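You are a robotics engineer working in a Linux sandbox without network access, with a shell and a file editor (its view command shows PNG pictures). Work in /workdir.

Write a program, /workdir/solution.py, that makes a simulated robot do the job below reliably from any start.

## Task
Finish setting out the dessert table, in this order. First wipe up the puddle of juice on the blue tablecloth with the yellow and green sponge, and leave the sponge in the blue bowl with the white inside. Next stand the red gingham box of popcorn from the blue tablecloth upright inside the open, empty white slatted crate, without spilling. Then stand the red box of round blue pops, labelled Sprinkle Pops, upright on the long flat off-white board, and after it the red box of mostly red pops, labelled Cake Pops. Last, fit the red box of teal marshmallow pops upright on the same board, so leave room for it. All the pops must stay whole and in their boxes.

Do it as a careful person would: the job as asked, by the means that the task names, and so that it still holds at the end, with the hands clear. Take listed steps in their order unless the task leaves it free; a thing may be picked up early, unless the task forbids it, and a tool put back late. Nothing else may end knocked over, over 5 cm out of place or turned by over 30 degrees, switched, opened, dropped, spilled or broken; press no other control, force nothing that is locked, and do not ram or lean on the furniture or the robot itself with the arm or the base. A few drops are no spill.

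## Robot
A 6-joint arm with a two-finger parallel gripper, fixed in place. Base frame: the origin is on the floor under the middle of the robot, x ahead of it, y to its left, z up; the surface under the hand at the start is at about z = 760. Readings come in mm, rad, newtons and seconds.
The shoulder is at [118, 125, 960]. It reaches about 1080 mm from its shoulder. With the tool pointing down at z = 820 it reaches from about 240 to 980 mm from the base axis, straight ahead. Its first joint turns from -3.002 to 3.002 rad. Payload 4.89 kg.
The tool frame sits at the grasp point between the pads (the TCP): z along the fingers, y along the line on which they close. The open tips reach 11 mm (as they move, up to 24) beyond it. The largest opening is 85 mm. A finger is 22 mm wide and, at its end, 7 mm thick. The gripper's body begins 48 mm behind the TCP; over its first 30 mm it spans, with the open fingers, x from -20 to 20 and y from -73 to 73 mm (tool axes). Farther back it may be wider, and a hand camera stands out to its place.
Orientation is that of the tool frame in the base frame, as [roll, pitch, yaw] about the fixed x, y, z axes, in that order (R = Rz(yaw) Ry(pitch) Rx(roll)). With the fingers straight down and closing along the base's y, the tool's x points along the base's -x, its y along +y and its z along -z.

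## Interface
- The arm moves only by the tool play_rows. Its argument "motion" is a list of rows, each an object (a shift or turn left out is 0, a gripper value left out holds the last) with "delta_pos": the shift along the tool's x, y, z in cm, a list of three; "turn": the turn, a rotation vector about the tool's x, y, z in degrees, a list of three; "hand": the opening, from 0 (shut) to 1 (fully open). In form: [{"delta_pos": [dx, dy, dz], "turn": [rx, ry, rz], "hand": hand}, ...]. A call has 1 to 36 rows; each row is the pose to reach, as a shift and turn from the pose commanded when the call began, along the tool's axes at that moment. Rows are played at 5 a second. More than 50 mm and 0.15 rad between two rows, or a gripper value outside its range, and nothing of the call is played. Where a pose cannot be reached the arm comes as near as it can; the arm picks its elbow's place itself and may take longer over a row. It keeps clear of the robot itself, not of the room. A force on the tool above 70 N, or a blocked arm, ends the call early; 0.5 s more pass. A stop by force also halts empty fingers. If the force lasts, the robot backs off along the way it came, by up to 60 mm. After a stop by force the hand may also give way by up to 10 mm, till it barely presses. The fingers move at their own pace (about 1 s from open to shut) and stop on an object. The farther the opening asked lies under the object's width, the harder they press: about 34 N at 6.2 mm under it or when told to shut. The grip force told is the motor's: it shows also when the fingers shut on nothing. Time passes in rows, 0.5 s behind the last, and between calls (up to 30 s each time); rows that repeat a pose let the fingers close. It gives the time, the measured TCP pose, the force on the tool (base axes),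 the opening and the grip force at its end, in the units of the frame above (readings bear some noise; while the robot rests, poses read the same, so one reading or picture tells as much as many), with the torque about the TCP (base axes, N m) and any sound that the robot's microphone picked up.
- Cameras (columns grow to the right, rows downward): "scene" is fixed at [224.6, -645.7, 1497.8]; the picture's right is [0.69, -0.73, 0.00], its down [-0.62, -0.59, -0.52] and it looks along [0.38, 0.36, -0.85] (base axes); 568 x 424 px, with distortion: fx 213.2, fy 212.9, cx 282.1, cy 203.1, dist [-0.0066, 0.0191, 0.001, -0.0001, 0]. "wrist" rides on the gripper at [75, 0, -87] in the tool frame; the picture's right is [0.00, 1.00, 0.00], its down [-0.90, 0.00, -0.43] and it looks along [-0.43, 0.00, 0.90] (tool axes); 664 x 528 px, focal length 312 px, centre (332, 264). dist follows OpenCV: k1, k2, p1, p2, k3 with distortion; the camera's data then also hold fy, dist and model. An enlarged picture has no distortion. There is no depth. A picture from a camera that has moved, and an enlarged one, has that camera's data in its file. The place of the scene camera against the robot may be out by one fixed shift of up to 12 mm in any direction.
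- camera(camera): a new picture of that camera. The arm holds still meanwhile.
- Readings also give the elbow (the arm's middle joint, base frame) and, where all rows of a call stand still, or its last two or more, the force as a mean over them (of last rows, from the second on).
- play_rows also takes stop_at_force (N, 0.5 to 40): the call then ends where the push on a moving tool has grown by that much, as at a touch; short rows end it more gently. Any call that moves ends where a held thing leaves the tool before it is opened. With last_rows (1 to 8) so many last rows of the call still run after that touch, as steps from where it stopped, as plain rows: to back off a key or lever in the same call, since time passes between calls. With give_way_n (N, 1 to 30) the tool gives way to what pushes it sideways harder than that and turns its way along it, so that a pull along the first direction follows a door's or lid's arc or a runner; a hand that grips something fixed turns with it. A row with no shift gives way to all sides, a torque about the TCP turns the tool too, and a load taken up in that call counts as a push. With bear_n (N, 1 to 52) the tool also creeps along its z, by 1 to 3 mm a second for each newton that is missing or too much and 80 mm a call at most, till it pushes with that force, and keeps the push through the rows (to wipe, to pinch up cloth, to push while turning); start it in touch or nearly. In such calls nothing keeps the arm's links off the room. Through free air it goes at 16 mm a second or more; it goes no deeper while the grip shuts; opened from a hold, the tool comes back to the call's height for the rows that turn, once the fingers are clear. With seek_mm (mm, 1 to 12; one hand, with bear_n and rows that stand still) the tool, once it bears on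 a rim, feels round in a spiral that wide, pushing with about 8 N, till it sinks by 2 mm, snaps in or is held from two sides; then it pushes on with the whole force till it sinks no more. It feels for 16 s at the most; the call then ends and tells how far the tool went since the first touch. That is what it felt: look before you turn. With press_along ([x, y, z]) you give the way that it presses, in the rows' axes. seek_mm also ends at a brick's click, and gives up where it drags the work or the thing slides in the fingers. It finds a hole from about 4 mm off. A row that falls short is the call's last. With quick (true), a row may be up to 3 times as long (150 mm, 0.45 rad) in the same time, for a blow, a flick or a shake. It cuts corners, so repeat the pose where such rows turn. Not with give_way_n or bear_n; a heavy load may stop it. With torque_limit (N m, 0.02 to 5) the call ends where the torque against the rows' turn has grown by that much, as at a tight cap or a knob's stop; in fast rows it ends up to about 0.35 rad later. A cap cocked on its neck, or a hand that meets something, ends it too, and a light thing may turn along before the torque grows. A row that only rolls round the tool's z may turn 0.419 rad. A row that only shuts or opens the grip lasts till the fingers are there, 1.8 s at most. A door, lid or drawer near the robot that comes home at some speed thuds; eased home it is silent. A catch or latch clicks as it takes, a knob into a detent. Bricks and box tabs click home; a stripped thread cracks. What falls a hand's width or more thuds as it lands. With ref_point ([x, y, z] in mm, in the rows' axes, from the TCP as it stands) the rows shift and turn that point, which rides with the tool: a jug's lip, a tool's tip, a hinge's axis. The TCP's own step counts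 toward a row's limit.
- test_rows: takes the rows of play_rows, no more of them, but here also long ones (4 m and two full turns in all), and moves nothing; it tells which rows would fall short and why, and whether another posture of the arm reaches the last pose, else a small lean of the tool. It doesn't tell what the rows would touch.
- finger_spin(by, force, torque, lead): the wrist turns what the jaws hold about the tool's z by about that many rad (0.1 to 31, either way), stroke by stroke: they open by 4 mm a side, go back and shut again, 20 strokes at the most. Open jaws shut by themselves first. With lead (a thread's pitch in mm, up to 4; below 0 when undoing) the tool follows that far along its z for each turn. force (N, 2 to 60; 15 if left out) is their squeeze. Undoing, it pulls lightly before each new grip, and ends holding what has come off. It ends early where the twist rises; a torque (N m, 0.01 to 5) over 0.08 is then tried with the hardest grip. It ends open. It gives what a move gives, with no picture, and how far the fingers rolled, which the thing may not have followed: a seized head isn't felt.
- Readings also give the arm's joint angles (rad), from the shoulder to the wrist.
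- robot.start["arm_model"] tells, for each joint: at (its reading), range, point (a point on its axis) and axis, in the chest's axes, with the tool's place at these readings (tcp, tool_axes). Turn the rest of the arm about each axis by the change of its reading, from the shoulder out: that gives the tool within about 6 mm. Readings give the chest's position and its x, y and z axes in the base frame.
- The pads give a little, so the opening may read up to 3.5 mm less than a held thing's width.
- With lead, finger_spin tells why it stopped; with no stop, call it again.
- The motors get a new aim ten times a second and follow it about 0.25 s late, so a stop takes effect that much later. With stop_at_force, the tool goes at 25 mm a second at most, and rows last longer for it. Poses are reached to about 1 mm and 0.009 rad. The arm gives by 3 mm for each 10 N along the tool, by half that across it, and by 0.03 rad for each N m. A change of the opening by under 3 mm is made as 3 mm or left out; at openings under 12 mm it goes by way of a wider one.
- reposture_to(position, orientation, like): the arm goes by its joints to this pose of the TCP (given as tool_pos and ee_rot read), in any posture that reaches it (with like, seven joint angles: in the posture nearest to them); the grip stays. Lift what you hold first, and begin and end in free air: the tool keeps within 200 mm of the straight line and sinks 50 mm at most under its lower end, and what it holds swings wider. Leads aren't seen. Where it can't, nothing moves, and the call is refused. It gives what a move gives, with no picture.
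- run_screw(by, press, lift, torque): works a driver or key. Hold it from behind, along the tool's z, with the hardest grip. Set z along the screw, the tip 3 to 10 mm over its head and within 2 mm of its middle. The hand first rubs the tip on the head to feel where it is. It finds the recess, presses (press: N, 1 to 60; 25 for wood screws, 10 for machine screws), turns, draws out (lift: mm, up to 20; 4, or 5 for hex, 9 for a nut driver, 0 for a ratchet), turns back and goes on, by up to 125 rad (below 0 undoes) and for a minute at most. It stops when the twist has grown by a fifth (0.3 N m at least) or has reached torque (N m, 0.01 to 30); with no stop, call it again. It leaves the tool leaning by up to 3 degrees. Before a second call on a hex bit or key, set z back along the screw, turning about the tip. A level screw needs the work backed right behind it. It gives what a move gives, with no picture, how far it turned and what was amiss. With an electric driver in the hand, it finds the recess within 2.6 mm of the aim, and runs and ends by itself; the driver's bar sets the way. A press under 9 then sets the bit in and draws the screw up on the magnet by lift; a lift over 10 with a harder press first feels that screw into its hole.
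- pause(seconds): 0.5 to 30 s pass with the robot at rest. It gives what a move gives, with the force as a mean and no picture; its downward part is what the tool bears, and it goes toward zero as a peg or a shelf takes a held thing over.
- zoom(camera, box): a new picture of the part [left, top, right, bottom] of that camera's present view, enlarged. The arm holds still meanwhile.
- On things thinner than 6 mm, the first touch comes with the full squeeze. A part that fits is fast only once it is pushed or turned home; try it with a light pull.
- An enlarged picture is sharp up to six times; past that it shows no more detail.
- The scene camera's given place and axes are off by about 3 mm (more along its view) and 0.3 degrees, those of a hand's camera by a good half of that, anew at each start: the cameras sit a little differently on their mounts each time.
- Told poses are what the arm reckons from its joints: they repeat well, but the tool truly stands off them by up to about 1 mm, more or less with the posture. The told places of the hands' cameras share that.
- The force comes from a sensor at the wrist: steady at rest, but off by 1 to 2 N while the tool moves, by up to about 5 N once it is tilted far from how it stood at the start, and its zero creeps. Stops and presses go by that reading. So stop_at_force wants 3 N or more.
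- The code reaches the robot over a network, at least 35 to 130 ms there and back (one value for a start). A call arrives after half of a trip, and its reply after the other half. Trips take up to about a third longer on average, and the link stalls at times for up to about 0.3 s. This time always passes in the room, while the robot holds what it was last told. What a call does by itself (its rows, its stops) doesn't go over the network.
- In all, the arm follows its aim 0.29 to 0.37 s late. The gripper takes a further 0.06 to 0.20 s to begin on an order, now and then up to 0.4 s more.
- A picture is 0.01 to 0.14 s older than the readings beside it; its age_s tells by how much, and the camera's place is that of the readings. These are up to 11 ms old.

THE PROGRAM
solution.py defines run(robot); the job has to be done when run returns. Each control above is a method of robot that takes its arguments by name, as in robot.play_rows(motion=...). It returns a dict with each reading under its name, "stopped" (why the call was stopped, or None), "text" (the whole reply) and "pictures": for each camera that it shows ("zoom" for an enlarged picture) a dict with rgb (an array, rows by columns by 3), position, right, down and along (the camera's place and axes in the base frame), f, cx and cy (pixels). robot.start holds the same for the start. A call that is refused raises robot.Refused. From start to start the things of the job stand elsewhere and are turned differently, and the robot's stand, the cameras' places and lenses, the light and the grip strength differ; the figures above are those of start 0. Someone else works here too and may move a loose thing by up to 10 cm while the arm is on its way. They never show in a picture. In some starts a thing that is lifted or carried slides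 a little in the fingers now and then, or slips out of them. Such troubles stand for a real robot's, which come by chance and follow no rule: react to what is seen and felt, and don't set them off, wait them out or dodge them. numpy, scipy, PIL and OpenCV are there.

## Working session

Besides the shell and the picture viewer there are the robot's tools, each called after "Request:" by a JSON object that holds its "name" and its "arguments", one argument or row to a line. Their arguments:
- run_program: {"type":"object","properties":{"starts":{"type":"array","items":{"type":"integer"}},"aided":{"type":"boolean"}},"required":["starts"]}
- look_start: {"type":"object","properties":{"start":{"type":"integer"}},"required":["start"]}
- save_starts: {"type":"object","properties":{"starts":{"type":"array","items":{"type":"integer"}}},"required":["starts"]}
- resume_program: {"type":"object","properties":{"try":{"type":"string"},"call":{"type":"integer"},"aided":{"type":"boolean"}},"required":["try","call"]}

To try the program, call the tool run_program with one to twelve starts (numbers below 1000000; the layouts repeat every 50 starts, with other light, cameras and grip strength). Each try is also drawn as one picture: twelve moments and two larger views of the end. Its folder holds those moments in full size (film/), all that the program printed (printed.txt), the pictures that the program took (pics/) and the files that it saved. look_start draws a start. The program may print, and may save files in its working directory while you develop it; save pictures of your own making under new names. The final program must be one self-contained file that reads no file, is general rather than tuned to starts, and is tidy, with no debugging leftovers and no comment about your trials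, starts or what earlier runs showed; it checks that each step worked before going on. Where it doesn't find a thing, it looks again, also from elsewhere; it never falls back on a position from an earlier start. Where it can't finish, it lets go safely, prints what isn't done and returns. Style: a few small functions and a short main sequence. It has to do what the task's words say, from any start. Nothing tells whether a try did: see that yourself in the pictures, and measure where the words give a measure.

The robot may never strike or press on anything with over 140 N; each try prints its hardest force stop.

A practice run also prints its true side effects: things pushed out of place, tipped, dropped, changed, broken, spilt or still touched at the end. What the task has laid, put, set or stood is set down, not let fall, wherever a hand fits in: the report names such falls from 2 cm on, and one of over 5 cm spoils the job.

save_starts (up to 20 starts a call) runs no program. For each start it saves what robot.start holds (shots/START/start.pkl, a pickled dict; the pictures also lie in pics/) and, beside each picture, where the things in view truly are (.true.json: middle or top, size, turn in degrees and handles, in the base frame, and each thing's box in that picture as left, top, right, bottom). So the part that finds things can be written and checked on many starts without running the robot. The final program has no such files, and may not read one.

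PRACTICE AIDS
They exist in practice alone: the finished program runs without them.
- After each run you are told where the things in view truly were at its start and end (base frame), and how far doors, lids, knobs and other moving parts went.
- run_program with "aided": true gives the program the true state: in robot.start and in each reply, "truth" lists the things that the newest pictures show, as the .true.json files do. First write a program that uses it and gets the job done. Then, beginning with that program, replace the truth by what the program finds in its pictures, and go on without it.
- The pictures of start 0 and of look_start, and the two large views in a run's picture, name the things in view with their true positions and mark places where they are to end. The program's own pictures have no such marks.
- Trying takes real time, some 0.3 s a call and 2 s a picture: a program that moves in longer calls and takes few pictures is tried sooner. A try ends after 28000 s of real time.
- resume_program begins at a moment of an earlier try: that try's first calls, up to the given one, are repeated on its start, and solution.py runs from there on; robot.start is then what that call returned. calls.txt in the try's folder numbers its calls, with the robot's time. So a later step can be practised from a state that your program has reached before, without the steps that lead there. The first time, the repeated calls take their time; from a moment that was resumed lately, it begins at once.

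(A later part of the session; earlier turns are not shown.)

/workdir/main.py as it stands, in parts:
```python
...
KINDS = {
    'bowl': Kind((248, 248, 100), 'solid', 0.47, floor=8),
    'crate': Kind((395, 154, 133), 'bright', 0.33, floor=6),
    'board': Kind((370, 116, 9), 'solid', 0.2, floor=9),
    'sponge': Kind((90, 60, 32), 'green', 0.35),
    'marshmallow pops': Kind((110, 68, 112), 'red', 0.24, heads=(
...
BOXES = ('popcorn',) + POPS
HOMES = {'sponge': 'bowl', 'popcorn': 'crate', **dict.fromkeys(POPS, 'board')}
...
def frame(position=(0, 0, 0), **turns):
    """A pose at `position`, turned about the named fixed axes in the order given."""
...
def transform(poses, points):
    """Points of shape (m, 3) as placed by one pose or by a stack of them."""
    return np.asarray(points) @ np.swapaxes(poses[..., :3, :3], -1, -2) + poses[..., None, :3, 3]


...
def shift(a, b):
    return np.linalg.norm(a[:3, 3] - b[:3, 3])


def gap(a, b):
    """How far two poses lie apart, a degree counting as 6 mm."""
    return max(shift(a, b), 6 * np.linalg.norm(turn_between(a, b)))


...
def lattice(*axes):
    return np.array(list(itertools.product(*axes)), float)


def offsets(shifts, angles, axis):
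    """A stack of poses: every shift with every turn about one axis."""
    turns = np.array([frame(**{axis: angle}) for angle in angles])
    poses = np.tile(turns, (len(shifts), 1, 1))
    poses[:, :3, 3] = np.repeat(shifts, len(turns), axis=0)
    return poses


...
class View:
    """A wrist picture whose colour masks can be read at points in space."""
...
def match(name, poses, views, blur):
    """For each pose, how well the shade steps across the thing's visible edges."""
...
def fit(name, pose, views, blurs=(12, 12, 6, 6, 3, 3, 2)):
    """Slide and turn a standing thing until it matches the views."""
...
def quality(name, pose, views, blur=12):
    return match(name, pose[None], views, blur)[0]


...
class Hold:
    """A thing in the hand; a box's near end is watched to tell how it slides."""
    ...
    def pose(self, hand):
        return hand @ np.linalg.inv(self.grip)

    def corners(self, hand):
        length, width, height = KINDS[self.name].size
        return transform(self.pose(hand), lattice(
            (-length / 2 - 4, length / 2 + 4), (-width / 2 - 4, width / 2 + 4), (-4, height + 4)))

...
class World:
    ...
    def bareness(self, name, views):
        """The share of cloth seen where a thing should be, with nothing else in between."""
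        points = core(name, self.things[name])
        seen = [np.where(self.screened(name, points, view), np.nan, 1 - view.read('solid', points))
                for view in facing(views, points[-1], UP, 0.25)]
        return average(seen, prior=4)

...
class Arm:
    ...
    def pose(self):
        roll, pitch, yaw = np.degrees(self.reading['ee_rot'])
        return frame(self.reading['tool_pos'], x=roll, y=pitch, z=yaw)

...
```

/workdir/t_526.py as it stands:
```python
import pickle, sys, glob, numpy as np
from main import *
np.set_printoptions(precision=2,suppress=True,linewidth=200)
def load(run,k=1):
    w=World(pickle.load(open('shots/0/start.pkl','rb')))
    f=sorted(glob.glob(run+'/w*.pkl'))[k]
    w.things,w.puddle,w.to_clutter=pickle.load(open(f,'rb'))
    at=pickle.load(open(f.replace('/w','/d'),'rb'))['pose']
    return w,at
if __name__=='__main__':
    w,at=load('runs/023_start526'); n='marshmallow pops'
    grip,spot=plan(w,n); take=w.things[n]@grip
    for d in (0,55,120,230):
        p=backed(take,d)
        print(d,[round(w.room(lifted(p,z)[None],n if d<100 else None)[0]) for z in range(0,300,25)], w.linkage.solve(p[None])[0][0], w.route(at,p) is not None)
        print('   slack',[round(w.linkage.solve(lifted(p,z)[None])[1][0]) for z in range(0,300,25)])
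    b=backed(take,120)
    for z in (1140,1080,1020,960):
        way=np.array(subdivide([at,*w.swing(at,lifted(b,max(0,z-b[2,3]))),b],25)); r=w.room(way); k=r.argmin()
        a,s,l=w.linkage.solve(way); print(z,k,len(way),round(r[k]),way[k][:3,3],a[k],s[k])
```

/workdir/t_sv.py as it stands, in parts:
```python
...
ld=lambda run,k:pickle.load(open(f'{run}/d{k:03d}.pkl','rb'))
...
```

Request:
{"name": "run_program", "arguments": {
  "starts": [905,844,908,909,910,911,912,913]
}}

```text
start 905: the program ran to its end; ended at 637 s after 288 calls; force stops 0; side effects: none; picture: runs/044_start905/film.png
truly, at the start (base frame, mm): sponge middle [262.0, -352.0, 776.0]; spare bowl top [648.0, 88.0, 768.0], turned -45.0 degrees; gingham popcorn box middle [108.0, -439.0, 842.0], turned -60.0 degrees; right popcorn crate top [612.0, -797.0, 766.0], turned -157.0 degrees; sprinkle pop box middle [651.0, -368.0, 816.0], turned -135.0 degrees; long white board middle [874.0, -482.0, 764.0], turned -135.0 degrees; cake pop box middle [743.0, -205.0, 816.0], turned -135.0 degrees; marshmallow pop box middle [438.0, -368.0, 816.0], turned -135.0 degrees; wrapped lifebuoy biscuit middle [288.0, -694.0, 831.0], turned -164.0 degrees; marshmallow pop middle [394.0, -392.0, 864.0], turned -134.0 degrees; wrapped lifebuoy biscuit middle [289.0, -694.0, 813.0], turned -167.0 degrees; marshmallow pop middle [423.0, -405.0, 865.0], turned -136.0 degrees; marshmallow pop middle [411.0, -375.0, 859.0], turned -134.0 degrees; wrapped sailboat biscuit middle [289.0, -694.0, 795.0], turned -168.0 degrees; marshmallow pop middle [439.0, -389.0, 868.0], turned -135.0 degrees; striped menu card middle [370.0, -588.0, 799.0], turned -166.0 degrees
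truly, at the end (base frame, mm): sponge middle [648.0, 82.0, 784.0]; gingham popcorn box middle [610.0, -792.0, 848.0], turned 112.0 degrees; sprinkle pop box middle [795.0, -569.0, 825.0], turned 136.0 degrees; long white board middle [874.0, -482.0, 764.0], turned -135.0 degrees; cake pop box middle [961.0, -402.0, 825.0], turned 135.0 degrees; marshmallow pop box middle [878.0, -484.0, 825.0], turned 135.0 degrees; blue sprinkle cake pop middle [766.0, -574.0, 882.0], turned 135.0 degrees; blue sprinkle cake pop middle [789.0, -596.0, 883.0], turned 136.0 degrees; blue sprinkle cake pop middle [784.0, -540.0, 873.0], turned 136.0 degrees; blue sprinkle cake pop middle [811.0, -617.0, 884.0], turned 137.0 degrees; chocolate cake pop middle [808.0, -563.0, 869.0], turned 136.0 degrees; marshmallow pop middle [841.0, -469.0, 874.0], turned 135.0 degrees; marshmallow pop middle [856.0, -485.0, 877.0], turned 136.0 degrees; marshmallow pop middle [872.0, -501.0, 874.0], turned 136.0 degrees; marshmallow pop middle [852.0, -440.0, 873.0], turned 137.0 degrees; wrapped sailboat biscuit middle [631.0, -609.0, 831.0], turned -168.0 degrees
FAKE bowl 24
Looking again: the bowl is no longer where it was.
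While letting go: the bowl is no longer where it was.
FAKE popcorn 45
Looking again: the popcorn is no longer where it was.
FAKE board 80
Looking again: the board is no longer where it was.
The dessert table is set out.

start 844: the program ran to its end; ended at 654 s after 285 calls; force stops 0; side effects: none; picture: runs/044_start844/film.png
truly, at the start (base frame, mm): sponge middle [296.0, -244.0, 776.0]; spare bowl top [859.0, 278.0, 768.0], turned 40.0 degrees; gingham popcorn box middle [281.0, -470.0, 842.0], turned 109.0 degrees; sprinkle pop box middle [686.0, -332.0, 816.0], turned -135.0 degrees; long white board middle [909.0, -447.0, 764.0], turned -135.0 degrees; cake pop box middle [778.0, -170.0, 816.0], turned -135.0 degrees; marshmallow pop box middle [474.0, -332.0, 816.0], turned -135.0 degrees; marshmallow pop middle [429.0, -357.0, 864.0], turned -134.0 degrees; marshmallow pop middle [459.0, -369.0, 865.0], turned -136.0 degrees; wrapped lifebuoy biscuit middle [324.0, -658.0, 831.0], turned -164.0 degrees; marshmallow pop middle [447.0, -340.0, 859.0], turned -134.0 degrees; marshmallow pop middle [475.0, -354.0, 868.0], turned -135.0 degrees; wrapped lifebuoy biscuit middle [325.0, -659.0, 813.0], turned -167.0 degrees; marshmallow pop middle [462.0, -324.0, 865.0], turned -135.0 degrees; striped menu card middle [406.0, -553.0, 799.0], turned -166.0 degrees; wrapped sailboat biscuit middle [324.0, -659.0, 795.0], turned -168.0 degrees
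truly, at the end (base frame, mm): sponge middle [860.0, 273.0, 785.0]; spare bowl top [859.0, 278.0, 768.0], turned 40.0 degrees; gingham popcorn box middle [645.0, -760.0, 848.0], turned 112.0 degrees; sprinkle pop box middle [829.0, -531.0, 825.0], turned 135.0 degrees; long white board middle [909.0, -447.0, 764.0], turned -135.0 degrees; cake pop box middle [995.0, -364.0, 825.0], turned 135.0 degrees; marshmallow pop box middle [910.0, -447.0, 825.0], turned 134.0 degrees; blue sprinkle cake pop middle [800.0, -535.0, 882.0], turned 134.0 degrees; blue sprinkle cake pop middle [822.0, -557.0, 883.0], turned 135.0 degrees; blue sprinkle cake pop middle [819.0, -501.0, 873.0], turned 137.0 degrees; blue sprinkle cake pop middle [844.0, -579.0, 884.0], turned 136.0 degrees; chocolate cake pop middle [842.0, -524.0, 869.0], turned 135.0 degrees; marshmallow pop middle [874.0, -432.0, 874.0], turned 134.0 degrees; marshmallow pop middle [889.0, -448.0, 877.0], turned 135.0 degrees; marshmallow pop middle [905.0, -464.0, 874.0], turned 135.0 degrees; marshmallow pop middle [886.0, -402.0, 873.0], turned 136.0 degrees
truly, parts that move: right medium pinwheel vanes turns from 0 (shut) to 360 (open) degrees: 0 at the start, 0 to 0 on the way, 0 at the end; right large pinwheel vanes turns from 0 (shut) to 360 (open) degrees: -0 at the start, -0 to -0 on the way, -0 at the end; right small pinwheel vanes turns from 0 (shut) to 360 (open) degrees: 0 at the start, 0 to 0 on the way, 0 at the end
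FAKE bowl 81
Looking again: the bowl is no longer where it was.
FAKE board 47
Looking again: the board is no longer where it was.
FAKE cake pops 58
Looking again: the cake pops is no longer where it was.
The dessert table is set out.

start 908: the program ran to its end; ended at 543 s after 238 calls; force stops 0; side effects: none; picture: runs/044_start908/film.png
truly, at the start (base frame, mm): sponge middle [272.0, -265.0, 776.0]; spare bowl top [583.0, -3.0, 768.0], turned -135.0 degrees; gingham popcorn box middle [28.0, -471.0, 842.0], turned -129.0 degrees; sprinkle pop box middle [580.0, -438.0, 816.0], turned -135.0 degrees; long white board middle [803.0, -553.0, 764.0], turned -135.0 degrees; cake pop box middle [672.0, -276.0, 816.0], turned -135.0 degrees; marshmallow pop box middle [368.0, -438.0, 816.0], turned -135.0 degrees; marshmallow pop middle [323.0, -463.0, 864.0], turned -134.0 degrees; marshmallow pop middle [353.0, -475.0, 865.0], turned -136.0 degrees; marshmallow pop middle [341.0, -446.0, 859.0], turned -134.0 degrees; marshmallow pop middle [369.0, -460.0, 868.0], turned -135.0 degrees; marshmallow pop middle [356.0, -430.0, 865.0], turned -135.0 degrees; wrapped lifebuoy biscuit middle [218.0, -764.0, 831.0], turned -164.0 degrees; marshmallow pop middle [385.0, -444.0, 866.0], turned -135.0 degrees; wrapped lifebuoy biscuit middle [219.0, -765.0, 813.0], turned -167.0 degrees; striped menu card middle [300.0, -659.0, 799.0], turned -166.0 degrees
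truly, at the end (base frame, mm): gingham popcorn box middle [544.0, -873.0, 848.0], turned -67.0 degrees; sprinkle pop box middle [707.0, -663.0, 825.0], turned 135.0 degrees; long white board middle [803.0, -553.0, 764.0], turned -135.0 degrees; cake pop box middle [874.0, -496.0, 825.0], turned 135.0 degrees; marshmallow pop box middle [791.0, -580.0, 825.0], turned 135.0 degrees; blue sprinkle cake pop middle [679.0, -667.0, 882.0], turned 135.0 degrees; blue sprinkle cake pop middle [698.0, -633.0, 873.0], turned 136.0 degrees; blue sprinkle cake pop middle [701.0, -689.0, 883.0], turned 135.0 degrees; marshmallow pop middle [754.0, -565.0, 874.0], turned 135.0 degrees; blue sprinkle cake pop middle [723.0, -710.0, 884.0], turned 136.0 degrees; chocolate cake pop middle [721.0, -656.0, 869.0], turned 135.0 degrees; marshmallow pop middle [770.0, -581.0, 877.0], turned 136.0 degrees; marshmallow pop middle [766.0, -535.0, 873.0], turned 137.0 degrees; marshmallow pop middle [786.0, -597.0, 875.0], turned 136.0 degrees; marshmallow pop middle [783.0, -553.0, 868.0], turned 136.0 degrees; marshmallow pop middle [799.0, -567.0, 874.0], turned 135.0 degrees
truly, parts that move: right medium pinwheel vanes turns from 0 (shut) to 360 (open) degrees: 0 at the start, 0 to 0 on the way, 0 at the end
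FAKE bowl 35
Looking again: the bowl is no longer where it was.
FAKE popcorn 72
Looking again: the popcorn is no longer where it was.
FAKE board 34
The dessert table is set out.

start 909: the program ran to its end; ended at 725 s after 339 calls; force stops 0; side effects: none; picture: runs/044_start909/film.png
truly, at the start (base frame, mm): sponge middle [274.0, -392.0, 776.0]; spare bowl top [658.0, 91.0, 768.0], turned -142.0 degrees; gingham popcorn box middle [180.0, -455.0, 842.0], turned -46.0 degrees; sprinkle pop box middle [615.0, -403.0, 816.0], turned -135.0 degrees; long white board middle [839.0, -517.0, 764.0], turned -135.0 degrees; cake pop box middle [707.0, -240.0, 816.0], turned -135.0 degrees; marshmallow pop box middle [403.0, -403.0, 816.0], turned -135.0 degrees; serving bowl middle [658.0, 91.0, 810.0], turned -142.0 degrees; red cake pop middle [730.0, -197.0, 861.0], turned -136.0 degrees; red cake pop middle [700.0, -227.0, 855.0], turned -135.0 degrees; red cake pop middle [747.0, -224.0, 862.0], turned -134.0 degrees; red cake pop middle [722.0, -249.0, 864.0], turned -135.0 degrees; blue sprinkle cake pop middle [697.0, -274.0, 863.0], turned -136.0 degrees
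truly, at the end (base frame, mm): sponge middle [656.0, 90.0, 784.0]; gingham popcorn box middle [569.0, -820.0, 848.0], turned 114.0 degrees; sprinkle pop box middle [756.0, -598.0, 825.0], turned 134.0 degrees; long white board middle [839.0, -517.0, 764.0], turned -135.0 degrees; cake pop box middle [922.0, -431.0, 825.0], turned 134.0 degrees; marshmallow pop box middle [833.0, -507.0, 825.0], turned 136.0 degrees; blue sprinkle cake pop middle [727.0, -602.0, 882.0], turned 134.0 degrees; blue sprinkle cake pop middle [749.0, -624.0, 883.0], turned 135.0 degrees; blue sprinkle cake pop middle [747.0, -568.0, 873.0], turned 141.0 degrees; blue sprinkle cake pop middle [771.0, -646.0, 884.0], turned 136.0 degrees; chocolate cake pop middle [770.0, -592.0, 869.0], turned 134.0 degrees; marshmallow pop middle [795.0, -492.0, 874.0], turned 135.0 degrees; marshmallow pop middle [811.0, -508.0, 877.0], turned 136.0 degrees; marshmallow pop middle [827.0, -524.0, 874.0], turned 136.0 degrees; marshmallow pop middle [807.0, -463.0, 873.0], turned 123.0 degrees; marshmallow pop middle [825.0, -480.0, 868.0], turned 136.0 degrees
truly, parts that move: right medium pinwheel vanes turns from 0 (shut) to 360 (open) degrees: 0 at the start, 0 to 0 on the way, 0 at the end; right large pinwheel vanes turns from 0 (shut) to 360 (open) degrees: -0 at the start, -0 to -0 on the way, -0 at the end
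FAKE bowl 28
Looking again: the bowl is no longer where it was.
FAKE crate 53
Looking again: the popcorn would not go down on its spot.
FAKE sprinkle pops 80
Looking again: the sprinkle pops is no longer where it was.
The dessert table is set out.

start 910: the program ran to its end; ended at 534 s after 235 calls; force stops 0; side effects: none; picture: runs/044_start910/film.png
truly, at the start (base frame, mm): sponge middle [330.0, -153.0, 776.0]; spare bowl top [686.0, 64.0, 768.0], turned -135.0 degrees; gingham popcorn box middle [172.0, -422.0, 842.0], turned -141.0 degrees; sprinkle pop box middle [615.0, -403.0, 816.0], turned -135.0 degrees; long white board middle [839.0, -517.0, 764.0], turned -135.0 degrees; cake pop box middle [707.0, -240.0, 816.0], turned -135.0 degrees; marshmallow pop box middle [403.0, -403.0, 816.0], turned -135.0 degrees; red cake pop middle [730.0, -197.0, 861.0], turned -136.0 degrees; red cake pop middle [700.0, -227.0, 855.0], turned -135.0 degrees; red cake pop middle [722.0, -249.0, 864.0], turned -135.0 degrees; blue sprinkle cake pop middle [697.0, -274.0, 863.0], turned -136.0 degrees; red cake pop middle [747.0, -224.0, 862.0], turned -134.0 degrees; marshmallow pop middle [425.0, -362.0, 859.0], turned -136.0 degrees; blue sprinkle cake pop middle [663.0, -388.0, 875.0], turned -134.0 degrees; chocolate cake pop middle [609.0, -389.0, 860.0], turned -135.0 degrees; marshmallow pop middle [407.0, -378.0, 864.0], turned -135.0 degrees
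truly, at the end (base frame, mm): sponge middle [688.0, 62.0, 784.0]; gingham popcorn box middle [568.0, -847.0, 848.0], turned -67.0 degrees; sprinkle pop box middle [757.0, -601.0, 825.0], turned 134.0 degrees; long white board middle [839.0, -517.0, 764.0], turned -135.0 degrees; cake pop box middle [925.0, -435.0, 825.0], turned 135.0 degrees; marshmallow pop box middle [839.0, -516.0, 825.0], turned 135.0 degrees; blue sprinkle cake pop middle [728.0, -605.0, 882.0], turned 134.0 degrees; blue sprinkle cake pop middle [750.0, -628.0, 883.0], turned 135.0 degrees; blue sprinkle cake pop middle [747.0, -571.0, 873.0], turned 138.0 degrees; blue sprinkle cake pop middle [771.0, -650.0, 884.0], turned 136.0 degrees; chocolate cake pop middle [770.0, -595.0, 869.0], turned 134.0 degrees; marshmallow pop middle [802.0, -501.0, 874.0], turned 134.0 degrees; marshmallow pop middle [818.0, -517.0, 877.0], turned 135.0 degrees; marshmallow pop middle [834.0, -533.0, 875.0], turned 135.0 degrees; marshmallow pop middle [815.0, -472.0, 873.0], turned 136.0 degrees; wrapped sailboat biscuit middle [595.0, -645.0, 831.0], turned -168.0 degrees
truly, parts that move: right medium pinwheel vanes turns from 0 (shut) to 360 (open) degrees: 0 at the start, 0 to 0 on the way, 0 at the end
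FAKE bowl 55
Looking again: the bowl is no longer where it was.
FAKE crate 22
FAKE sprinkle pops 36
Looking again: the sprinkle pops is no longer where it was.
The dessert table is set out.

start 911: the program ran to its end; ended at 721 s after 328 calls; force stops 0; side effects: crate card b was pushed out of place; picture: runs/044_start911/film.png
truly, at the start (base frame, mm): sponge middle [267.0, -280.0, 776.0]; spare bowl top [711.0, 140.0, 768.0], turned 128.0 degrees; gingham popcorn box middle [228.0, -518.0, 842.0], turned 175.0 degrees; sprinkle pop box middle [615.0, -403.0, 816.0], turned -135.0 degrees; long white board middle [839.0, -517.0, 764.0], turned -135.0 degrees; cake pop box middle [707.0, -240.0, 816.0], turned -135.0 degrees; marshmallow pop box middle [403.0, -403.0, 816.0], turned -135.0 degrees; marshmallow pop middle [359.0, -428.0, 864.0], turned -134.0 degrees; marshmallow pop middle [388.0, -440.0, 865.0], turned -136.0 degrees; marshmallow pop middle [404.0, -425.0, 868.0], turned -135.0 degrees; marshmallow pop middle [376.0, -411.0, 859.0], turned -134.0 degrees; marshmallow pop middle [391.0, -395.0, 865.0], turned -135.0 degrees; marshmallow pop middle [420.0, -408.0, 866.0], turned -135.0 degrees; marshmallow pop middle [407.0, -378.0, 864.0], turned -135.0 degrees; marshmallow pop middle [436.0, -392.0, 862.0], turned -134.0 degrees; marshmallow pop middle [425.0, -362.0, 859.0], turned -136.0 degrees
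truly, at the end (base frame, mm): sponge middle [712.0, 142.0, 784.0]; spare bowl top [711.0, 140.0, 768.0], turned 128.0 degrees; gingham popcorn box middle [576.0, -832.0, 848.0], turned -65.0 degrees; sprinkle pop box middle [759.0, -600.0, 825.0], turned 134.0 degrees; long white board middle [839.0, -517.0, 764.0], turned -135.0 degrees; cake pop box middle [925.0, -431.0, 825.0], turned 135.0 degrees; marshmallow pop box middle [840.0, -513.0, 825.0], turned 135.0 degrees; blue sprinkle cake pop middle [730.0, -603.0, 882.0], turned 134.0 degrees; blue sprinkle cake pop middle [752.0, -626.0, 883.0], turned 134.0 degrees; blue sprinkle cake pop middle [749.0, -570.0, 873.0], turned 135.0 degrees; blue sprinkle cake pop middle [773.0, -648.0, 884.0], turned 135.0 degrees; chocolate cake pop middle [772.0, -594.0, 869.0], turned 134.0 degrees; marshmallow pop middle [803.0, -498.0, 874.0], turned 135.0 degrees; marshmallow pop middle [818.0, -514.0, 877.0], turned 136.0 degrees; marshmallow pop middle [834.0, -530.0, 874.0], turned 135.0 degrees; marshmallow pop middle [815.0, -469.0, 873.0], turned 136.0 degrees
truly, parts that move: right medium pinwheel vanes turns from 0 (shut) to 360 (open) degrees: 0 at the start, 0 to 0 on the way, 0 at the end
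FAKE bowl 91
Looking again: the bowl is no longer where it was.
FAKE crate 84
Looking again: the popcorn would not go down on its spot.
FAKE cake pops 99
Looking again: the cake pops is no longer where it was.
The dessert table is set out.

start 912: the program ran to its end; ended at 1087 s after 497 calls; force stops 0; side effects: none; picture: runs/044_start912/film.png
truly, at the start (base frame, mm): sponge middle [331.0, -252.0, 776.0]; spare bowl top [618.0, -28.0, 768.0], turned -44.0 degrees; gingham popcorn box middle [183.0, -561.0, 842.0], turned -2.0 degrees; sprinkle pop box middle [651.0, -438.0, 816.0], turned -135.0 degrees; long white board middle [874.0, -553.0, 764.0], turned -135.0 degrees; cake pop box middle [743.0, -276.0, 816.0], turned -135.0 degrees; marshmallow pop box middle [439.0, -438.0, 816.0], turned -135.0 degrees; serving bowl middle [618.0, -28.0, 810.0], turned -44.0 degrees; red cake pop middle [765.0, -233.0, 861.0], turned -136.0 degrees; red cake pop middle [736.0, -263.0, 855.0], turned -135.0 degrees
truly, at the end (base frame, mm): sponge middle [619.0, -31.0, 784.0]; spare bowl top [618.0, -28.0, 768.0], turned -44.0 degrees; gingham popcorn box middle [611.0, -868.0, 848.0], turned 114.0 degrees; sprinkle pop box middle [856.0, -575.0, 825.0], turned 135.0 degrees; long white board middle [874.0, -553.0, 764.0], turned -135.0 degrees; cake pop box middle [743.0, -276.0, 816.0], turned -135.0 degrees; marshmallow pop box middle [439.0, -438.0, 816.0], turned -135.0 degrees; marshmallow pop middle [472.0, -427.0, 862.0], turned -134.0 degrees; marshmallow pop middle [455.0, -444.0, 866.0], turned -135.0 degrees; marshmallow pop middle [439.0, -460.0, 868.0], turned -135.0 degrees; marshmallow pop middle [443.0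, -414.0, 864.0], turned -135.0 degrees; marshmallow pop middle [460.0, -397.0, 859.0], turned -136.0 degrees; marshmallow pop middle [426.0, -430.0, 865.0], turned -135.0 degrees; marshmallow pop middle [423.0, -475.0, 865.0], turned -136.0 degrees; marshmallow pop middle [411.0, -446.0, 859.0], turned -134.0 degrees; blue sprinkle cake pop middle [732.0, -310.0, 863.0], turned -136.0 degrees
truly, parts that move: right medium pinwheel vanes turns from 0 (shut) to 360 (open) degrees: 0 at the start, 0 to 0 on the way, 0 at the end
FAKE bowl 86
Looking again: the bowl is no longer where it was.
FAKE popcorn 66
Looking again: the popcorn is no longer where it was.
FAKE board 87
Looking again: there is no room to move the cake pops.
Looking again: the board is no longer where it was.
Looking again: the board is no longer where it was.
Looking again: the board is no longer where it was.
Looking again: the board is no longer where it was.
Looking again: the board is no longer where it was.
Looking again: the board is no longer where it was.
Looking again: the board is no longer where it was.
Looking again: the board is no longer where it was.
Looking again: the board is no longer where it was.
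Looking again: the board is no longer where it was.
Looking again: the board is no longer where it was.
Looking again: the board is no longer where it was.
Not done: cake pops, marshmallow pops

start 913: the program ran to its end; ended at 834 s after 378 calls; force stops 0; side effects: none; picture: runs/044_start913/film.png
truly, at the start (base frame, mm): sponge middle [303.0, -246.0, 776.0]; gingham popcorn box middle [212.0, -502.0, 842.0], turned 34.0 degrees; sprinkle pop box middle [651.0, -368.0, 816.0], turned -135.0 degrees; long white board middle [874.0, -482.0, 764.0], turned -135.0 degrees; cake pop box middle [743.0, -205.0, 816.0], turned -135.0 degrees; marshmallow pop box middle [438.0, -368.0, 816.0], turned -135.0 degrees; marshmallow pop middle [394.0, -392.0, 864.0], turned -134.0 degrees; marshmallow pop middle [411.0, -375.0, 859.0], turned -134.0 degrees; marshmallow pop middle [423.0, -405.0, 865.0], turned -136.0 degrees; marshmallow pop middle [426.0, -359.0, 865.0], turned -135.0 degrees; marshmallow pop middle [439.0, -389.0, 868.0], turned -135.0 degrees; marshmallow pop middle [443.0, -343.0, 864.0], turned -135.0 degrees; marshmallow pop middle [455.0, -373.0, 866.0], turned -135.0 degrees; side plate middle [-7.0, -615.0, 770.0], turned -135.0 degrees; wrapped lifebuoy biscuit middle [288.0, -694.0, 831.0], turned -164.0 degrees; marshmallow pop middle [460.0, -327.0, 859.0], turned -136.0 degrees
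truly, at the end (base frame, mm): sponge middle [720.0, 96.0, 784.0]; gingham popcorn box middle [615.0, -792.0, 848.0], turned 113.0 degrees; sprinkle pop box middle [792.0, -561.0, 825.0], turned 134.0 degrees; long white board middle [874.0, -482.0, 764.0], turned -135.0 degrees; cake pop box middle [960.0, -396.0, 825.0], turned 134.0 degrees; marshmallow pop box middle [875.0, -478.0, 825.0], turned 134.0 degrees; blue sprinkle cake pop middle [764.0, -565.0, 882.0], turned 134.0 degrees; blue sprinkle cake pop middle [786.0, -587.0, 883.0], turned 135.0 degrees; blue sprinkle cake pop middle [783.0, -531.0, 873.0], turned 138.0 degrees; blue sprinkle cake pop middle [807.0, -609.0, 884.0], turned 135.0 degrees; chocolate cake pop middle [806.0, -555.0, 869.0], turned 134.0 degrees; marshmallow pop middle [838.0, -463.0, 874.0], turned 134.0 degrees; marshmallow pop middle [853.0, -479.0, 877.0], turned 135.0 degrees; marshmallow pop middle [869.0, -495.0, 875.0], turned 135.0 degrees; marshmallow pop middle [850.0, -434.0, 873.0], turned 136.0 degrees; wrapped sailboat biscuit middle [631.0, -609.0, 831.0], turned -168.0 degrees
truly, parts that move: right large pinwheel vanes turns from 0 (shut) to 360 (open) degrees: -0 at the start, -0 to -0 on the way, -0 at the end; right medium pinwheel vanes turns from 0 (shut) to 360 (open) degrees: 0 at the start, 0 to 0 on the way, 0 at the end
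FAKE bowl 37
Looking again: the bowl is no longer where it was.
FAKE popcorn 56
Looking again: the popcorn is no longer where it was.
FAKE board 46
Looking again: the board is no longer where it was.
Looking again: the board is no longer where it was.
Looking again: the board is no longer where it was.
Looking again: the board is no longer where it was.
The dessert table is set out.
```

```bash
cd /workdir; cat > t_home2.py <<'EOF'
from t_sv import *
from t_526 import load
runs=[r for p in sys.argv[2:] for r in sorted(glob.glob(p)) if glob.glob(r+'/d001.pkl') and len(glob.glob(r+'/w*.pkl'))==1]
K=int(sys.argv[1])
for run in runs:
    w,_=load(run,0); k=int(glob.glob(run+'/w*.pkl')[0][-7:-4]); H={}
    while True:
        k+=1
        try: d=ld(run,k)
        except Exception: break
        if d['hold']:
            n,g=d['hold']; h=Hold(n,d['pose']@np.linalg.inv(g),d['pose']); H.setdefault(n,[]).append((View(d['pic'],h.corners(d['pose'])),d['pose']))
    s=''
    for n in BOXES:
        if n not in H: continue
        home=HOMES[n]; b=w.things[home]; V=[v for v,p in H[n][-1-K:-1]]
        f=fit(home,b,V); bad=[]
        for dd in (30,60):
            for a in range(0,360,90):
                fk=b@frame((dd*np.cos(np.radians(a)),dd*np.sin(np.radians(a)),0)); ff=fit(home,fk,V)
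                bad.append(quality(home,ff,V)>=0.25 and shift(ff,fk)<=20)
        s+=' | %s z%.0f q%.2f sh%.0f g%.0f %s'%(n[:3],H[n][-2][1][2,3],quality(home,f,V),shift(f,b),gap(f,b),''.join('x' if x else '.' for x in bad))
    print(run[5:],s)
EOF
python t_home2.py 1 'runs/032_*' 'runs/031_*' 'runs/038_*'; echo; python t_home2.py 3 'runs/032_*' 'runs/031_*' 'runs/038_*'
```

```text
032_start700  | pop z1070 q0.59 sh2 g2 x.x.xx.. | spr z870 q0.51 sh2 g2 x.x.x.x. | cak z887 q0.39 sh3 g4 x.x...x. | mar z887 q0.00 sh0 g0 ........
032_start703  | pop z1068 q0.58 sh4 g4 xxx.xxxx | spr z884 q0.49 sh6 g6 x.x.x.x. | cak z887 q0.48 sh6 g6 x.x.x.x. | mar z887 q0.00 sh0 g0 ........
032_start704  | pop z1069 q0.60 sh6 g6 xx.xxxx. | spr z886 q0.49 sh5 g5 x.x.x.x. | cak z888 q0.42 sh5 g5 x.x.x.x. | mar z887 q0.00 sh0 g0 ........
032_start706  | pop z1070 q0.64 sh5 g5 xxx.xxx. | spr z886 q0.50 sh6 g6 x.x.x.x. | cak z887 q0.37 sh2 g19 ..x...x. | mar z893 q0.00 sh0 g0 ........
032_start708  | pop z928 q0.43 sh12 g12 xxx.x.x. | spr z888 q0.48 sh4 g7 x.x.x.x. | cak z889 q0.38 sh6 g6 x.x...x. | mar z887 q0.00 sh0 g0 ........
032_start715  | pop z1070 q0.55 sh4 g4 xx.xxx.. | spr z889 q0.51 sh1 g2 x.x.x.x. | cak z888 q0.34 sh1 g3 x.x.x.x. | mar z886 q0.00 sh0 g0 ........
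032_start717  | pop z929 q0.51 sh2 g2 x.x.xxxx | spr z888 q0.49 sh7 g7 x.x.x.x. | cak z873 q0.47 sh7 g7 x.x.x.x. | mar z888 q0.00 sh0 g0 ........
032_start718  | pop z1068 q0.58 sh1 g2 xxx.x.xx | spr z889 q0.52 sh3 g3 x.x...x. | cak z887 q0.47 sh2 g2 x.x.x.x. | mar z887 q0.00 sh0 g0 ........
032_start724  | pop z1070 q0.52 sh5 g5 x.x.x... | spr z878 q0.26 sh9 g9 ....x... | cak z886 q0.47 sh2 g2 x.x.x.x. | mar z885 q0.00 sh0 g0 ........
032_start741  | pop z1070 q0.61 sh6 g6 xxx.xxx. | spr z888 q0.51 sh3 g3 x.x.x.x. | cak z887 q0.37 sh5 g16 ..x...x. | mar z887 q0.00 sh0 g0 ........
032_start744  | pop z1069 q0.42 sh6 g6 .xx.x.x. | spr z889 q0.50 sh17 g17 x...x.x. | cak z888 q0.40 sh13 g13 x.x.x.x. | mar z886 q0.00 sh0 g0 ........
031_start520  | pop z927 q0.47 sh3 g3 x.x.xxxx | spr z892 q0.51 sh9 g9 x.x.x.x. | cak z887 q0.27 sh9 g9 ..x...x. | mar z886 q0.00 sh0 g0 ........
031_start624  | pop z922 q0.49 sh6 g6 ..x...x. | spr z891 q0.43 sh5 g5 x.x.x.x. | cak z890 q0.36 sh7 g10 x.x...x. | mar z890 q0.00 sh0 g0 ........
031_start651  | pop z1068 q0.59 sh2 g2 xxx.xxx. | spr z886 q0.50 sh8 g8 x.x.x.x. | cak z888 q0.41 sh1 g6 x.x.x.x. | mar z887 q0.00 sh0 g0 ........
031_start652  | pop z1069 q0.46 sh3 g3 x.x.xx.. | spr z887 q0.51 sh4 g4 x...x.x. | cak z888 q0.43 sh4 g4 x.x.x.x. | mar z887 q0.00 sh0 g0 ........
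031_start654  | pop z1068 q0.68 sh4 g4 xxxxxxxx | spr z887 q0.51 sh3 g5 x.x.x.x. | cak z888 q0.38 sh3 g3 x.....x. | mar z892 q0.00 sh0 g0 ........
038_start820  | pop z1068 q0.62 sh2 g2 xxxx..x. | spr z876 q0.50 sh2 g4 x.x...x. | cak z887 q0.38 sh4 g5 x.x...x. | mar z887 q0.00 sh0 g0 ........
038_start825  | pop z1070 q0.61 sh4 g4 xxx.xx.. | spr z888 q0.49 sh1 g3 x.x.x.x. | cak z889 q0.38 sh5 g12 x.x...x. | mar z887 q0.00 sh0 g0 ........

032_start700  | pop z1070 q0.61 sh2 g2 xxx.xxxx | spr z870 q0.61 sh3 g3 x.x.x.x. | cak z887 q0.36 sh2 g7 x.x...x. | mar z887 q0.33 sh3 g4 ........
032_start703  | pop z1068 q0.69 sh5 g5 x.x.x.x. | spr z884 q0.61 sh6 g6 ..x.x.x. | cak z887 q0.58 sh5 g5 x.x.x.x. | mar z887 q0.33 sh7 g7 ........
032_start704  | pop z1069 q0.66 sh5 g5 xxx.x.xx | spr z886 q0.64 sh5 g5 xxx...x. | cak z888 q0.58 sh5 g5 x.x.x.x. | mar z887 q0.36 sh3 g3 ........
032_start706  | pop z1070 q0.59 sh5 g5 x.x.xxx. | spr z886 q0.59 sh8 g8 ..x.x.x. | cak z887 q0.33 sh5 g14 x.x.x.x. | mar z893 q0.26 sh10 g10 ........
032_start708  | pop z928 q0.60 sh10 g10 x.x.x... | spr z888 q0.63 sh3 g4 x.x...x. | cak z889 q0.35 sh6 g7 x.x.x.x. | mar z887 q0.32 sh8 g8 ........
032_start715  | pop z1070 q0.58 sh6 g6 xxx.x.xx | spr z889 q0.60 sh1 g2 .xx.x.x. | cak z888 q0.32 sh1 g2 x.x.x.x. | mar z886 q0.28 sh10 g10 ........
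032_start717  | pop z929 q0.70 sh3 g3 x.x.x.x. | spr z888 q0.62 sh8 g8 ..x.x.x. | cak z873 q0.47 sh8 g8 x.x.x.x. | mar z888 q0.31 sh10 g10 x.......
032_start718  | pop z1068 q0.55 sh1 g3 xxx.xxxx | spr z889 q0.62 sh3 g3 x.x...x. | cak z887 q0.59 sh2 g3 x.x.x.x. | mar z887 q0.33 sh2 g2 ........
032_start724  | pop z1070 q0.42 sh8 g8 x...x... | spr z878 q0.51 sh5 g5 ..x.x.x. | cak z886 q0.57 sh2 g2 x.x.x.x. | mar z885 q0.28 sh7 g7 ........
032_start741  | pop z1070 q0.56 sh8 g8 x.x.x... | spr z888 q0.63 sh4 g4 x.x.x.x. | cak z887 q0.34 sh3 g7 x.x.x.x. | mar z887 q0.27 sh3 g3 ........
032_start744  | pop z1069 q0.61 sh5 g5 x..xx..x | spr z889 q0.60 sh16 g16 x.x.x.x. | cak z888 q0.50 sh12 g12 x.x.x.x. | mar z886 q0.33 sh17 g17 .x......
031_start520  | pop z927 q0.72 sh2 g2 xxx.x.xx | spr z892 q0.64 sh8 g8 ..x.x.x. | cak z887 q0.32 sh9 g9 ......x. | mar z886 q0.23 sh14 g14 ........
031_start624  | pop z922 q0.39 sh2 g2 xxx.x.x. | spr z891 q0.63 sh5 g5 x.x.x.x. | cak z890 q0.52 sh6 g6 x.x.x.x. | mar z890 q0.35 sh6 g6 ........
031_start651  | pop z1068 q0.57 sh2 g2 x.x..xx. | spr z886 q0.61 sh3 g3 x.x.x.x. | cak z888 q0.38 sh1 g3 x.x...x. | mar z887 q0.27 sh4 g4 ........
031_start652  | pop z1069 q0.55 sh4 g4 x...x.x. | spr z887 q0.65 sh3 g3 x.x...x. | cak z888 q0.63 sh4 g4 x.x.x.x. | mar z887 q0.39 sh6 g6 ........
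031_start654  | pop z1068 q0.62 sh3 g3 x.xxx.x. | spr z887 q0.64 sh2 g2 xxx.x.x. | cak z888 q0.32 sh3 g3 x.x...x. | mar z892 q0.33 sh5 g5 ........
038_start820  | pop z1068 q0.63 sh7 g7 x.x..xx. | spr z876 q0.58 sh3 g3 x.x.x.x. | cak z887 q0.37 sh4 g4 x.x.x.x. | mar z887 q0.33 sh1 g1 ...x....
038_start825  | pop z1070 q0.61 sh2 g2 x.x.x.x. | spr z888 q0.62 sh2 g2 xxx.x.x. | cak z889 q0.33 sh4 g11 ......x. | mar z887 q0.37 sh2 g2 ........
```

```bash
cd /workdir; cat > t_home3.py <<'EOF'
from t_sv import *
from t_526 import load
import main
def mk(inset,ends):
    def new(name,pose):
        length,width,height=KINDS[name].size
        m=inset if name=='crate' else 13
        x,y=length/2-m,width/2-m
        return transform(pose,lattice((-x,12-x,0,x-12,x) if ends else np.linspace(-x,x,5),(-y,0,y),[height-4]))
    return new
C={'30l':mk(30,0),'30e':mk(30,1),'20e':mk(20,1),'13e':mk(13,1)}
runs=[r for p in sys.argv[1:] for r in sorted(glob.glob(p)) if glob.glob(r+'/d001.pkl') and len(glob.glob(r+'/w*.pkl'))==1]
tot={}; FA={}
for run in runs:
    w,_=load(run,0); k=int(glob.glob(run+'/w*.pkl')[0][-7:-4]); last=None
    V=[View(ld(run,j)['pic']) for j in range(1,k+1)]
    fa={}; det={}; over=set()
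    def probe(views,live=()):
        for tag,c in C.items():
            main.core=c
            for n in ('crate','board'):
                true=w.things[n]
                fa[tag,n]=max(fa.get((tag,n),0),w.bareness(n,views))
                if n in over or n not in live: continue
                for d in (30,50,80):
                    for a in range(0,360,90):
                        w.things[n]=true@frame((d*np.cos(np.radians(a)),d*np.sin(np.radians(a)),0))
                        det[tag,n,d,a]=det.get((tag,n,d,a),False) or w.bareness(n,views)>0.22
                w.things[n]=true
    probe(V)
    while True:
        k+=1
        try: d=ld(run,k)
        except Exception: break
        load_=None; live=()
        if not d['hold']:
            if last:
                w.things[last[0]]=last[1]; over.add(HOMES[last[0]]); last=None
        else:
            n,g=d['hold']; live=(HOMES[n],)
            if last is None: w.things.pop(n,None)
            h=Hold(n,d['pose']@np.linalg.inv(g),d['pose']); last=(n,h.origin); load_=h.corners(d['pose'])
        probe([View(d['pic'],load_)],live)
    for (t,n,d,a),v in det.items(): tot.setdefault((n,t),{}).setdefault((d,a),[]).append(v)
    for kk,v in fa.items(): FA.setdefault(kk[::-1],[]).append(v)
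for k,v in sorted(tot.items()): print(k,'false',np.round(sorted(FA[k])[-4:],2),' '.join('%d/%d:%.1f'%(*kk,np.mean(x)) for kk,x in sorted(v.items())))
EOF
time python t_home3.py 'runs/032_*' 'runs/031_*' 'runs/030_*' 'runs/038_*'; ls runs/044_start911/pics | sed -n '1,3p'; grep -n "look\|TOUCH\|stopped\|FAKE\|TROUBLE" runs/044_start911/log.txt | sed -n '/FAKE crate/,/TROUBLE/p' | cut -c1-130
```

```text
('board', '13e') false [0. 0. 0. 0.] 30/0:0.2 30/90:0.7 30/180:0.5 30/270:0.7 50/0:0.6 50/90:0.7 50/180:0.6 50/270:0.7 80/0:0.6 80/90:0.8 80/180:0.0 80/270:1.0
('board', '20e') false [0. 0. 0. 0.] 30/0:0.2 30/90:0.7 30/180:0.5 30/270:0.7 50/0:0.6 50/90:0.7 50/180:0.6 50/270:0.7 80/0:0.6 80/90:0.8 80/180:0.0 80/270:1.0
('board', '30e') false [0. 0. 0. 0.] 30/0:0.2 30/90:0.7 30/180:0.5 30/270:0.7 50/0:0.6 50/90:0.7 50/180:0.6 50/270:0.7 80/0:0.6 80/90:0.8 80/180:0.0 80/270:1.0
('board', '30l') false [0. 0. 0. 0.] 30/0:0.4 30/90:0.7 30/180:0.0 30/270:1.0 50/0:0.3 50/90:0.6 50/180:0.0 50/270:0.8 80/0:0.0 80/90:0.8 80/180:0.0 80/270:1.0
('crate', '13e') false [0.17 0.19 0.22 0.23] 30/0:0.0 30/90:0.0 30/180:0.0 30/270:0.0 50/0:0.0 50/90:0.1 50/180:0.0 50/270:0.0 80/0:0.0 80/90:0.3 80/180:0.0 80/270:0.0
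('crate', '20e') false [0.11 0.11 0.11 0.13] 30/0:0.0 30/90:0.0 30/180:0.0 30/270:0.0 50/0:0.0 50/90:0.0 50/180:0.0 50/270:0.0 80/0:0.0 80/90:0.2 80/180:0.0 80/270:0.0
('crate', '30e') false [0.12 0.12 0.12 0.18] 30/0:0.0 30/90:0.0 30/180:0.0 30/270:0.0 50/0:0.0 50/90:0.0 50/180:0.0 50/270:0.0 80/0:0.0 80/90:0.1 80/180:0.0 80/270:0.0
('crate', '30l') false [0.12 0.12 0.12 0.18] 30/0:0.0 30/90:0.0 30/180:0.0 30/270:0.0 50/0:0.0 50/90:0.0 50/180:0.0 50/270:0.0 80/0:0.0 80/90:0.0 80/180:0.0 80/270:0.0
000_scene.json
000_scene.png
000_wrist.json
118:FAKE crate 84 (578 -832 760 23.8) (494 -828 760 23.8)
120:  look 45
123:  look 46
126:  look 47
129:  look 48
136:  look 49
141:  look 50
144:  look 51
147:  look 52
150:  look 53
154:   play 32 None {'stop_at_force': 4.5} [ 492.6 -824.4 1041.6] F [ 0.6 -0.5 -0.2] w 59.6 19.7 stopped in row 9: the force on th
155:  look 54
157:   play 28 None {'stop_at_force': 4.5} [ 492.3 -826.7 1041.5] F [ 0.8 -0.3  0.3] w 59.6 19.8 stopped in row 5: the force on th
158:  look 55
160:   play 28 None {'stop_at_force': 4.5} [ 493.9 -826.6 1041. ] F [ 0.2 -0.6  0.5] w 59.6 20.3 stopped in row 5: the force on th
161:  look 56
163:   play 28 None {'stop_at_force': 4.5} [ 493.2 -826.8 1041.1] F [ 0.5 -1.   0.8] w 59.6 19.4 stopped in row 5: the force on th
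164:  look 57
166:   play 28 None {'stop_at_force': 4.5} [ 493.2 -827.  1040.7] F [ 0.6 -1.   1.4] w 59.6 20.1 stopped in row 5: the force on th
167:  look 58
169:   play 28 None {'stop_at_force': 4.5} [ 494.4 -827.5 1040.8] F [-0.3 -0.5  0.4] w 59.6 20.4 stopped in row 5: the force on th
170:  look 59
172:TROUBLE in set_down the popcorn would not go down on its spot
real	0m16.257s
user	0m15.431s
sys	0m0.740s
```

```bash
cd /workdir; cat > t_home4.py <<'EOF'
from t_sv import *
from t_526 import load
def probe(name,pose,views):
    span=range(-100,101,10)
    poses=pose@offsets(lattice(span,span,[0]),[0] if name=='bowl' else (-6,0,6),'z')
    far=np.linalg.norm(poses[:,:3,3]-pose[:3,3],axis=1)>25
    m=match(name,poses,views,12)
    return m[far].max()-m[~far].max()
runs=[r for p in sys.argv[2:] for r in sorted(glob.glob(p)) if glob.glob(r+'/d001.pkl') and len(glob.glob(r+'/w*.pkl'))==1]
K=int(sys.argv[1]); R={}
rng=np.random.default_rng(0)
for run in runs:
    w,_=load(run,0); k=int(glob.glob(run+'/w*.pkl')[0][-7:-4]); H={}
    while True:
        k+=1
        try: d=ld(run,k)
        except Exception: break
        if d['hold']:
            n,g=d['hold']; h=Hold(n,d['pose']@np.linalg.inv(g),d['pose']); H.setdefault(n,[]).append(View(d['pic'],h.corners(d['pose'])))
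    for n in H:
        home=HOMES[n]; b=w.things[home]; V=H[n][-1-K:-1]
        R.setdefault(n,{}).setdefault(0,[]).append(probe(home,b,V))
        for dd in (45,80):
            for a in (0,90,180,270,45):
                fk=b@frame((dd*np.cos(np.radians(a)),dd*np.sin(np.radians(a)),0))
                R[n].setdefault((dd,a),[]).append(probe(home,fk,V))
for n,r in R.items():
    print(n,'true max',np.round(sorted(r[0])[-4:],2),'| median:',' '.join('%s %.2f'%(k,np.median(v)) for k,v in r.items() if k))
    print('    detect >0.05: %.2f  >0.1: %.2f'%tuple(np.mean([np.array(v)>t for k,v in r.items() if k]) for t in (0.05,0.1)))
EOF
time (python t_home4.py 3 'runs/032_*' 'runs/031_*' 'runs/030_*' 'runs/038_*' > o0.txt & python t_home4.py 5 'runs/032_*' 'runs/031_*' 'runs/030_*' 'runs/038_*' > o1.txt; wait); cat o0.txt o1.txt
```

```text
sponge true max [-0.29 -0.28 -0.26 -0.26] | median: (45, 0) 0.39 (45, 90) 0.41 (45, 180) 0.45 (45, 270) 0.38 (45, 45) 0.42 (80, 0) 0.48 (80, 90) 0.47 (80, 180) 0.49 (80, 270) 0.49 (80, 45) 0.45
    detect >0.05: 1.00  >0.1: 1.00
popcorn true max [0.01 0.03 0.03 0.04] | median: (45, 0) 0.11 (45, 90) 0.27 (45, 180) 0.14 (45, 270) 0.32 (45, 45) 0.25 (80, 0) 0.15 (80, 90) 0.33 (80, 180) 0.17 (80, 270) 0.31 (80, 45) 0.37
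    detect >0.05: 0.95  >0.1: 0.87
sprinkle pops true max [-0.04 -0.03 -0.03 -0.01] | median: (45, 0) 0.11 (45, 90) 0.21 (45, 180) 0.12 (45, 270) 0.38 (45, 45) 0.23 (80, 0) 0.15 (80, 90) 0.36 (80, 180) 0.15 (80, 270) 0.44 (80, 45) 0.45
    detect >0.05: 0.97  >0.1: 0.93
cake pops true max [0.01 0.04 0.06 0.06] | median: (45, 0) 0.12 (45, 90) 0.33 (45, 180) 0.04 (45, 270) 0.30 (45, 45) 0.22 (80, 0) 0.17 (80, 90) 0.32 (80, 180) 0.03 (80, 270) 0.34 (80, 45) 0.35
    detect >0.05: 0.82  >0.1: 0.70
marshmallow pops true max [-0.07 -0.06 -0.04 -0.03] | median: (45, 0) 0.12 (45, 90) 0.20 (45, 180) 0.12 (45, 270) 0.15 (45, 45) 0.17 (80, 0) 0.17 (80, 90) 0.27 (80, 180) 0.13 (80, 270) 0.28 (80, 45) 0.31
    detect >0.05: 0.97  >0.1: 0.87
sponge true max [-0.3  -0.28 -0.25 -0.21] | median: (45, 0) 0.40 (45, 90) 0.43 (45, 180) 0.46 (45, 270) 0.40 (45, 45) 0.46 (80, 0) 0.53 (80, 90) 0.52 (80, 180) 0.51 (80, 270) 0.54 (80, 45) 0.49
    detect >0.05: 1.00  >0.1: 1.00
popcorn true max [0.01 0.03 0.03 0.09] | median: (45, 0) 0.10 (45, 90) 0.28 (45, 180) 0.13 (45, 270) 0.32 (45, 45) 0.23 (80, 0) 0.15 (80, 90) 0.33 (80, 180) 0.19 (80, 270) 0.31 (80, 45) 0.37
    detect >0.05: 0.95  >0.1: 0.87
sprinkle pops true max [-0.08 -0.08 -0.08 -0.06] | median: (45, 0) 0.11 (45, 90) 0.27 (45, 180) 0.10 (45, 270) 0.40 (45, 45) 0.29 (80, 0) 0.17 (80, 90) 0.43 (80, 180) 0.12 (80, 270) 0.45 (80, 45) 0.48
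    detect >0.05: 1.00  >0.1: 0.89
cake pops true max [-0.01  0.01  0.03  0.05] | median: (45, 0) 0.09 (45, 90) 0.36 (45, 180) 0.05 (45, 270) 0.26 (45, 45) 0.23 (80, 0) 0.14 (80, 90) 0.37 (80, 180) 0.06 (80, 270) 0.33 (80, 45) 0.39
    detect >0.05: 0.91  >0.1: 0.69
marshmallow pops true max [-0.05 -0.03 -0.02  0.  ] | median: (45, 0) 0.09 (45, 90) 0.18 (45, 180) 0.08 (45, 270) 0.13 (45, 45) 0.15 (80, 0) 0.14 (80, 90) 0.28 (80, 180) 0.09 (80, 270) 0.26 (80, 45) 0.27
    detect >0.05: 0.94  >0.1: 0.75
real	1m10.831s
user	1m55.784s
sys	0m3.071s
```

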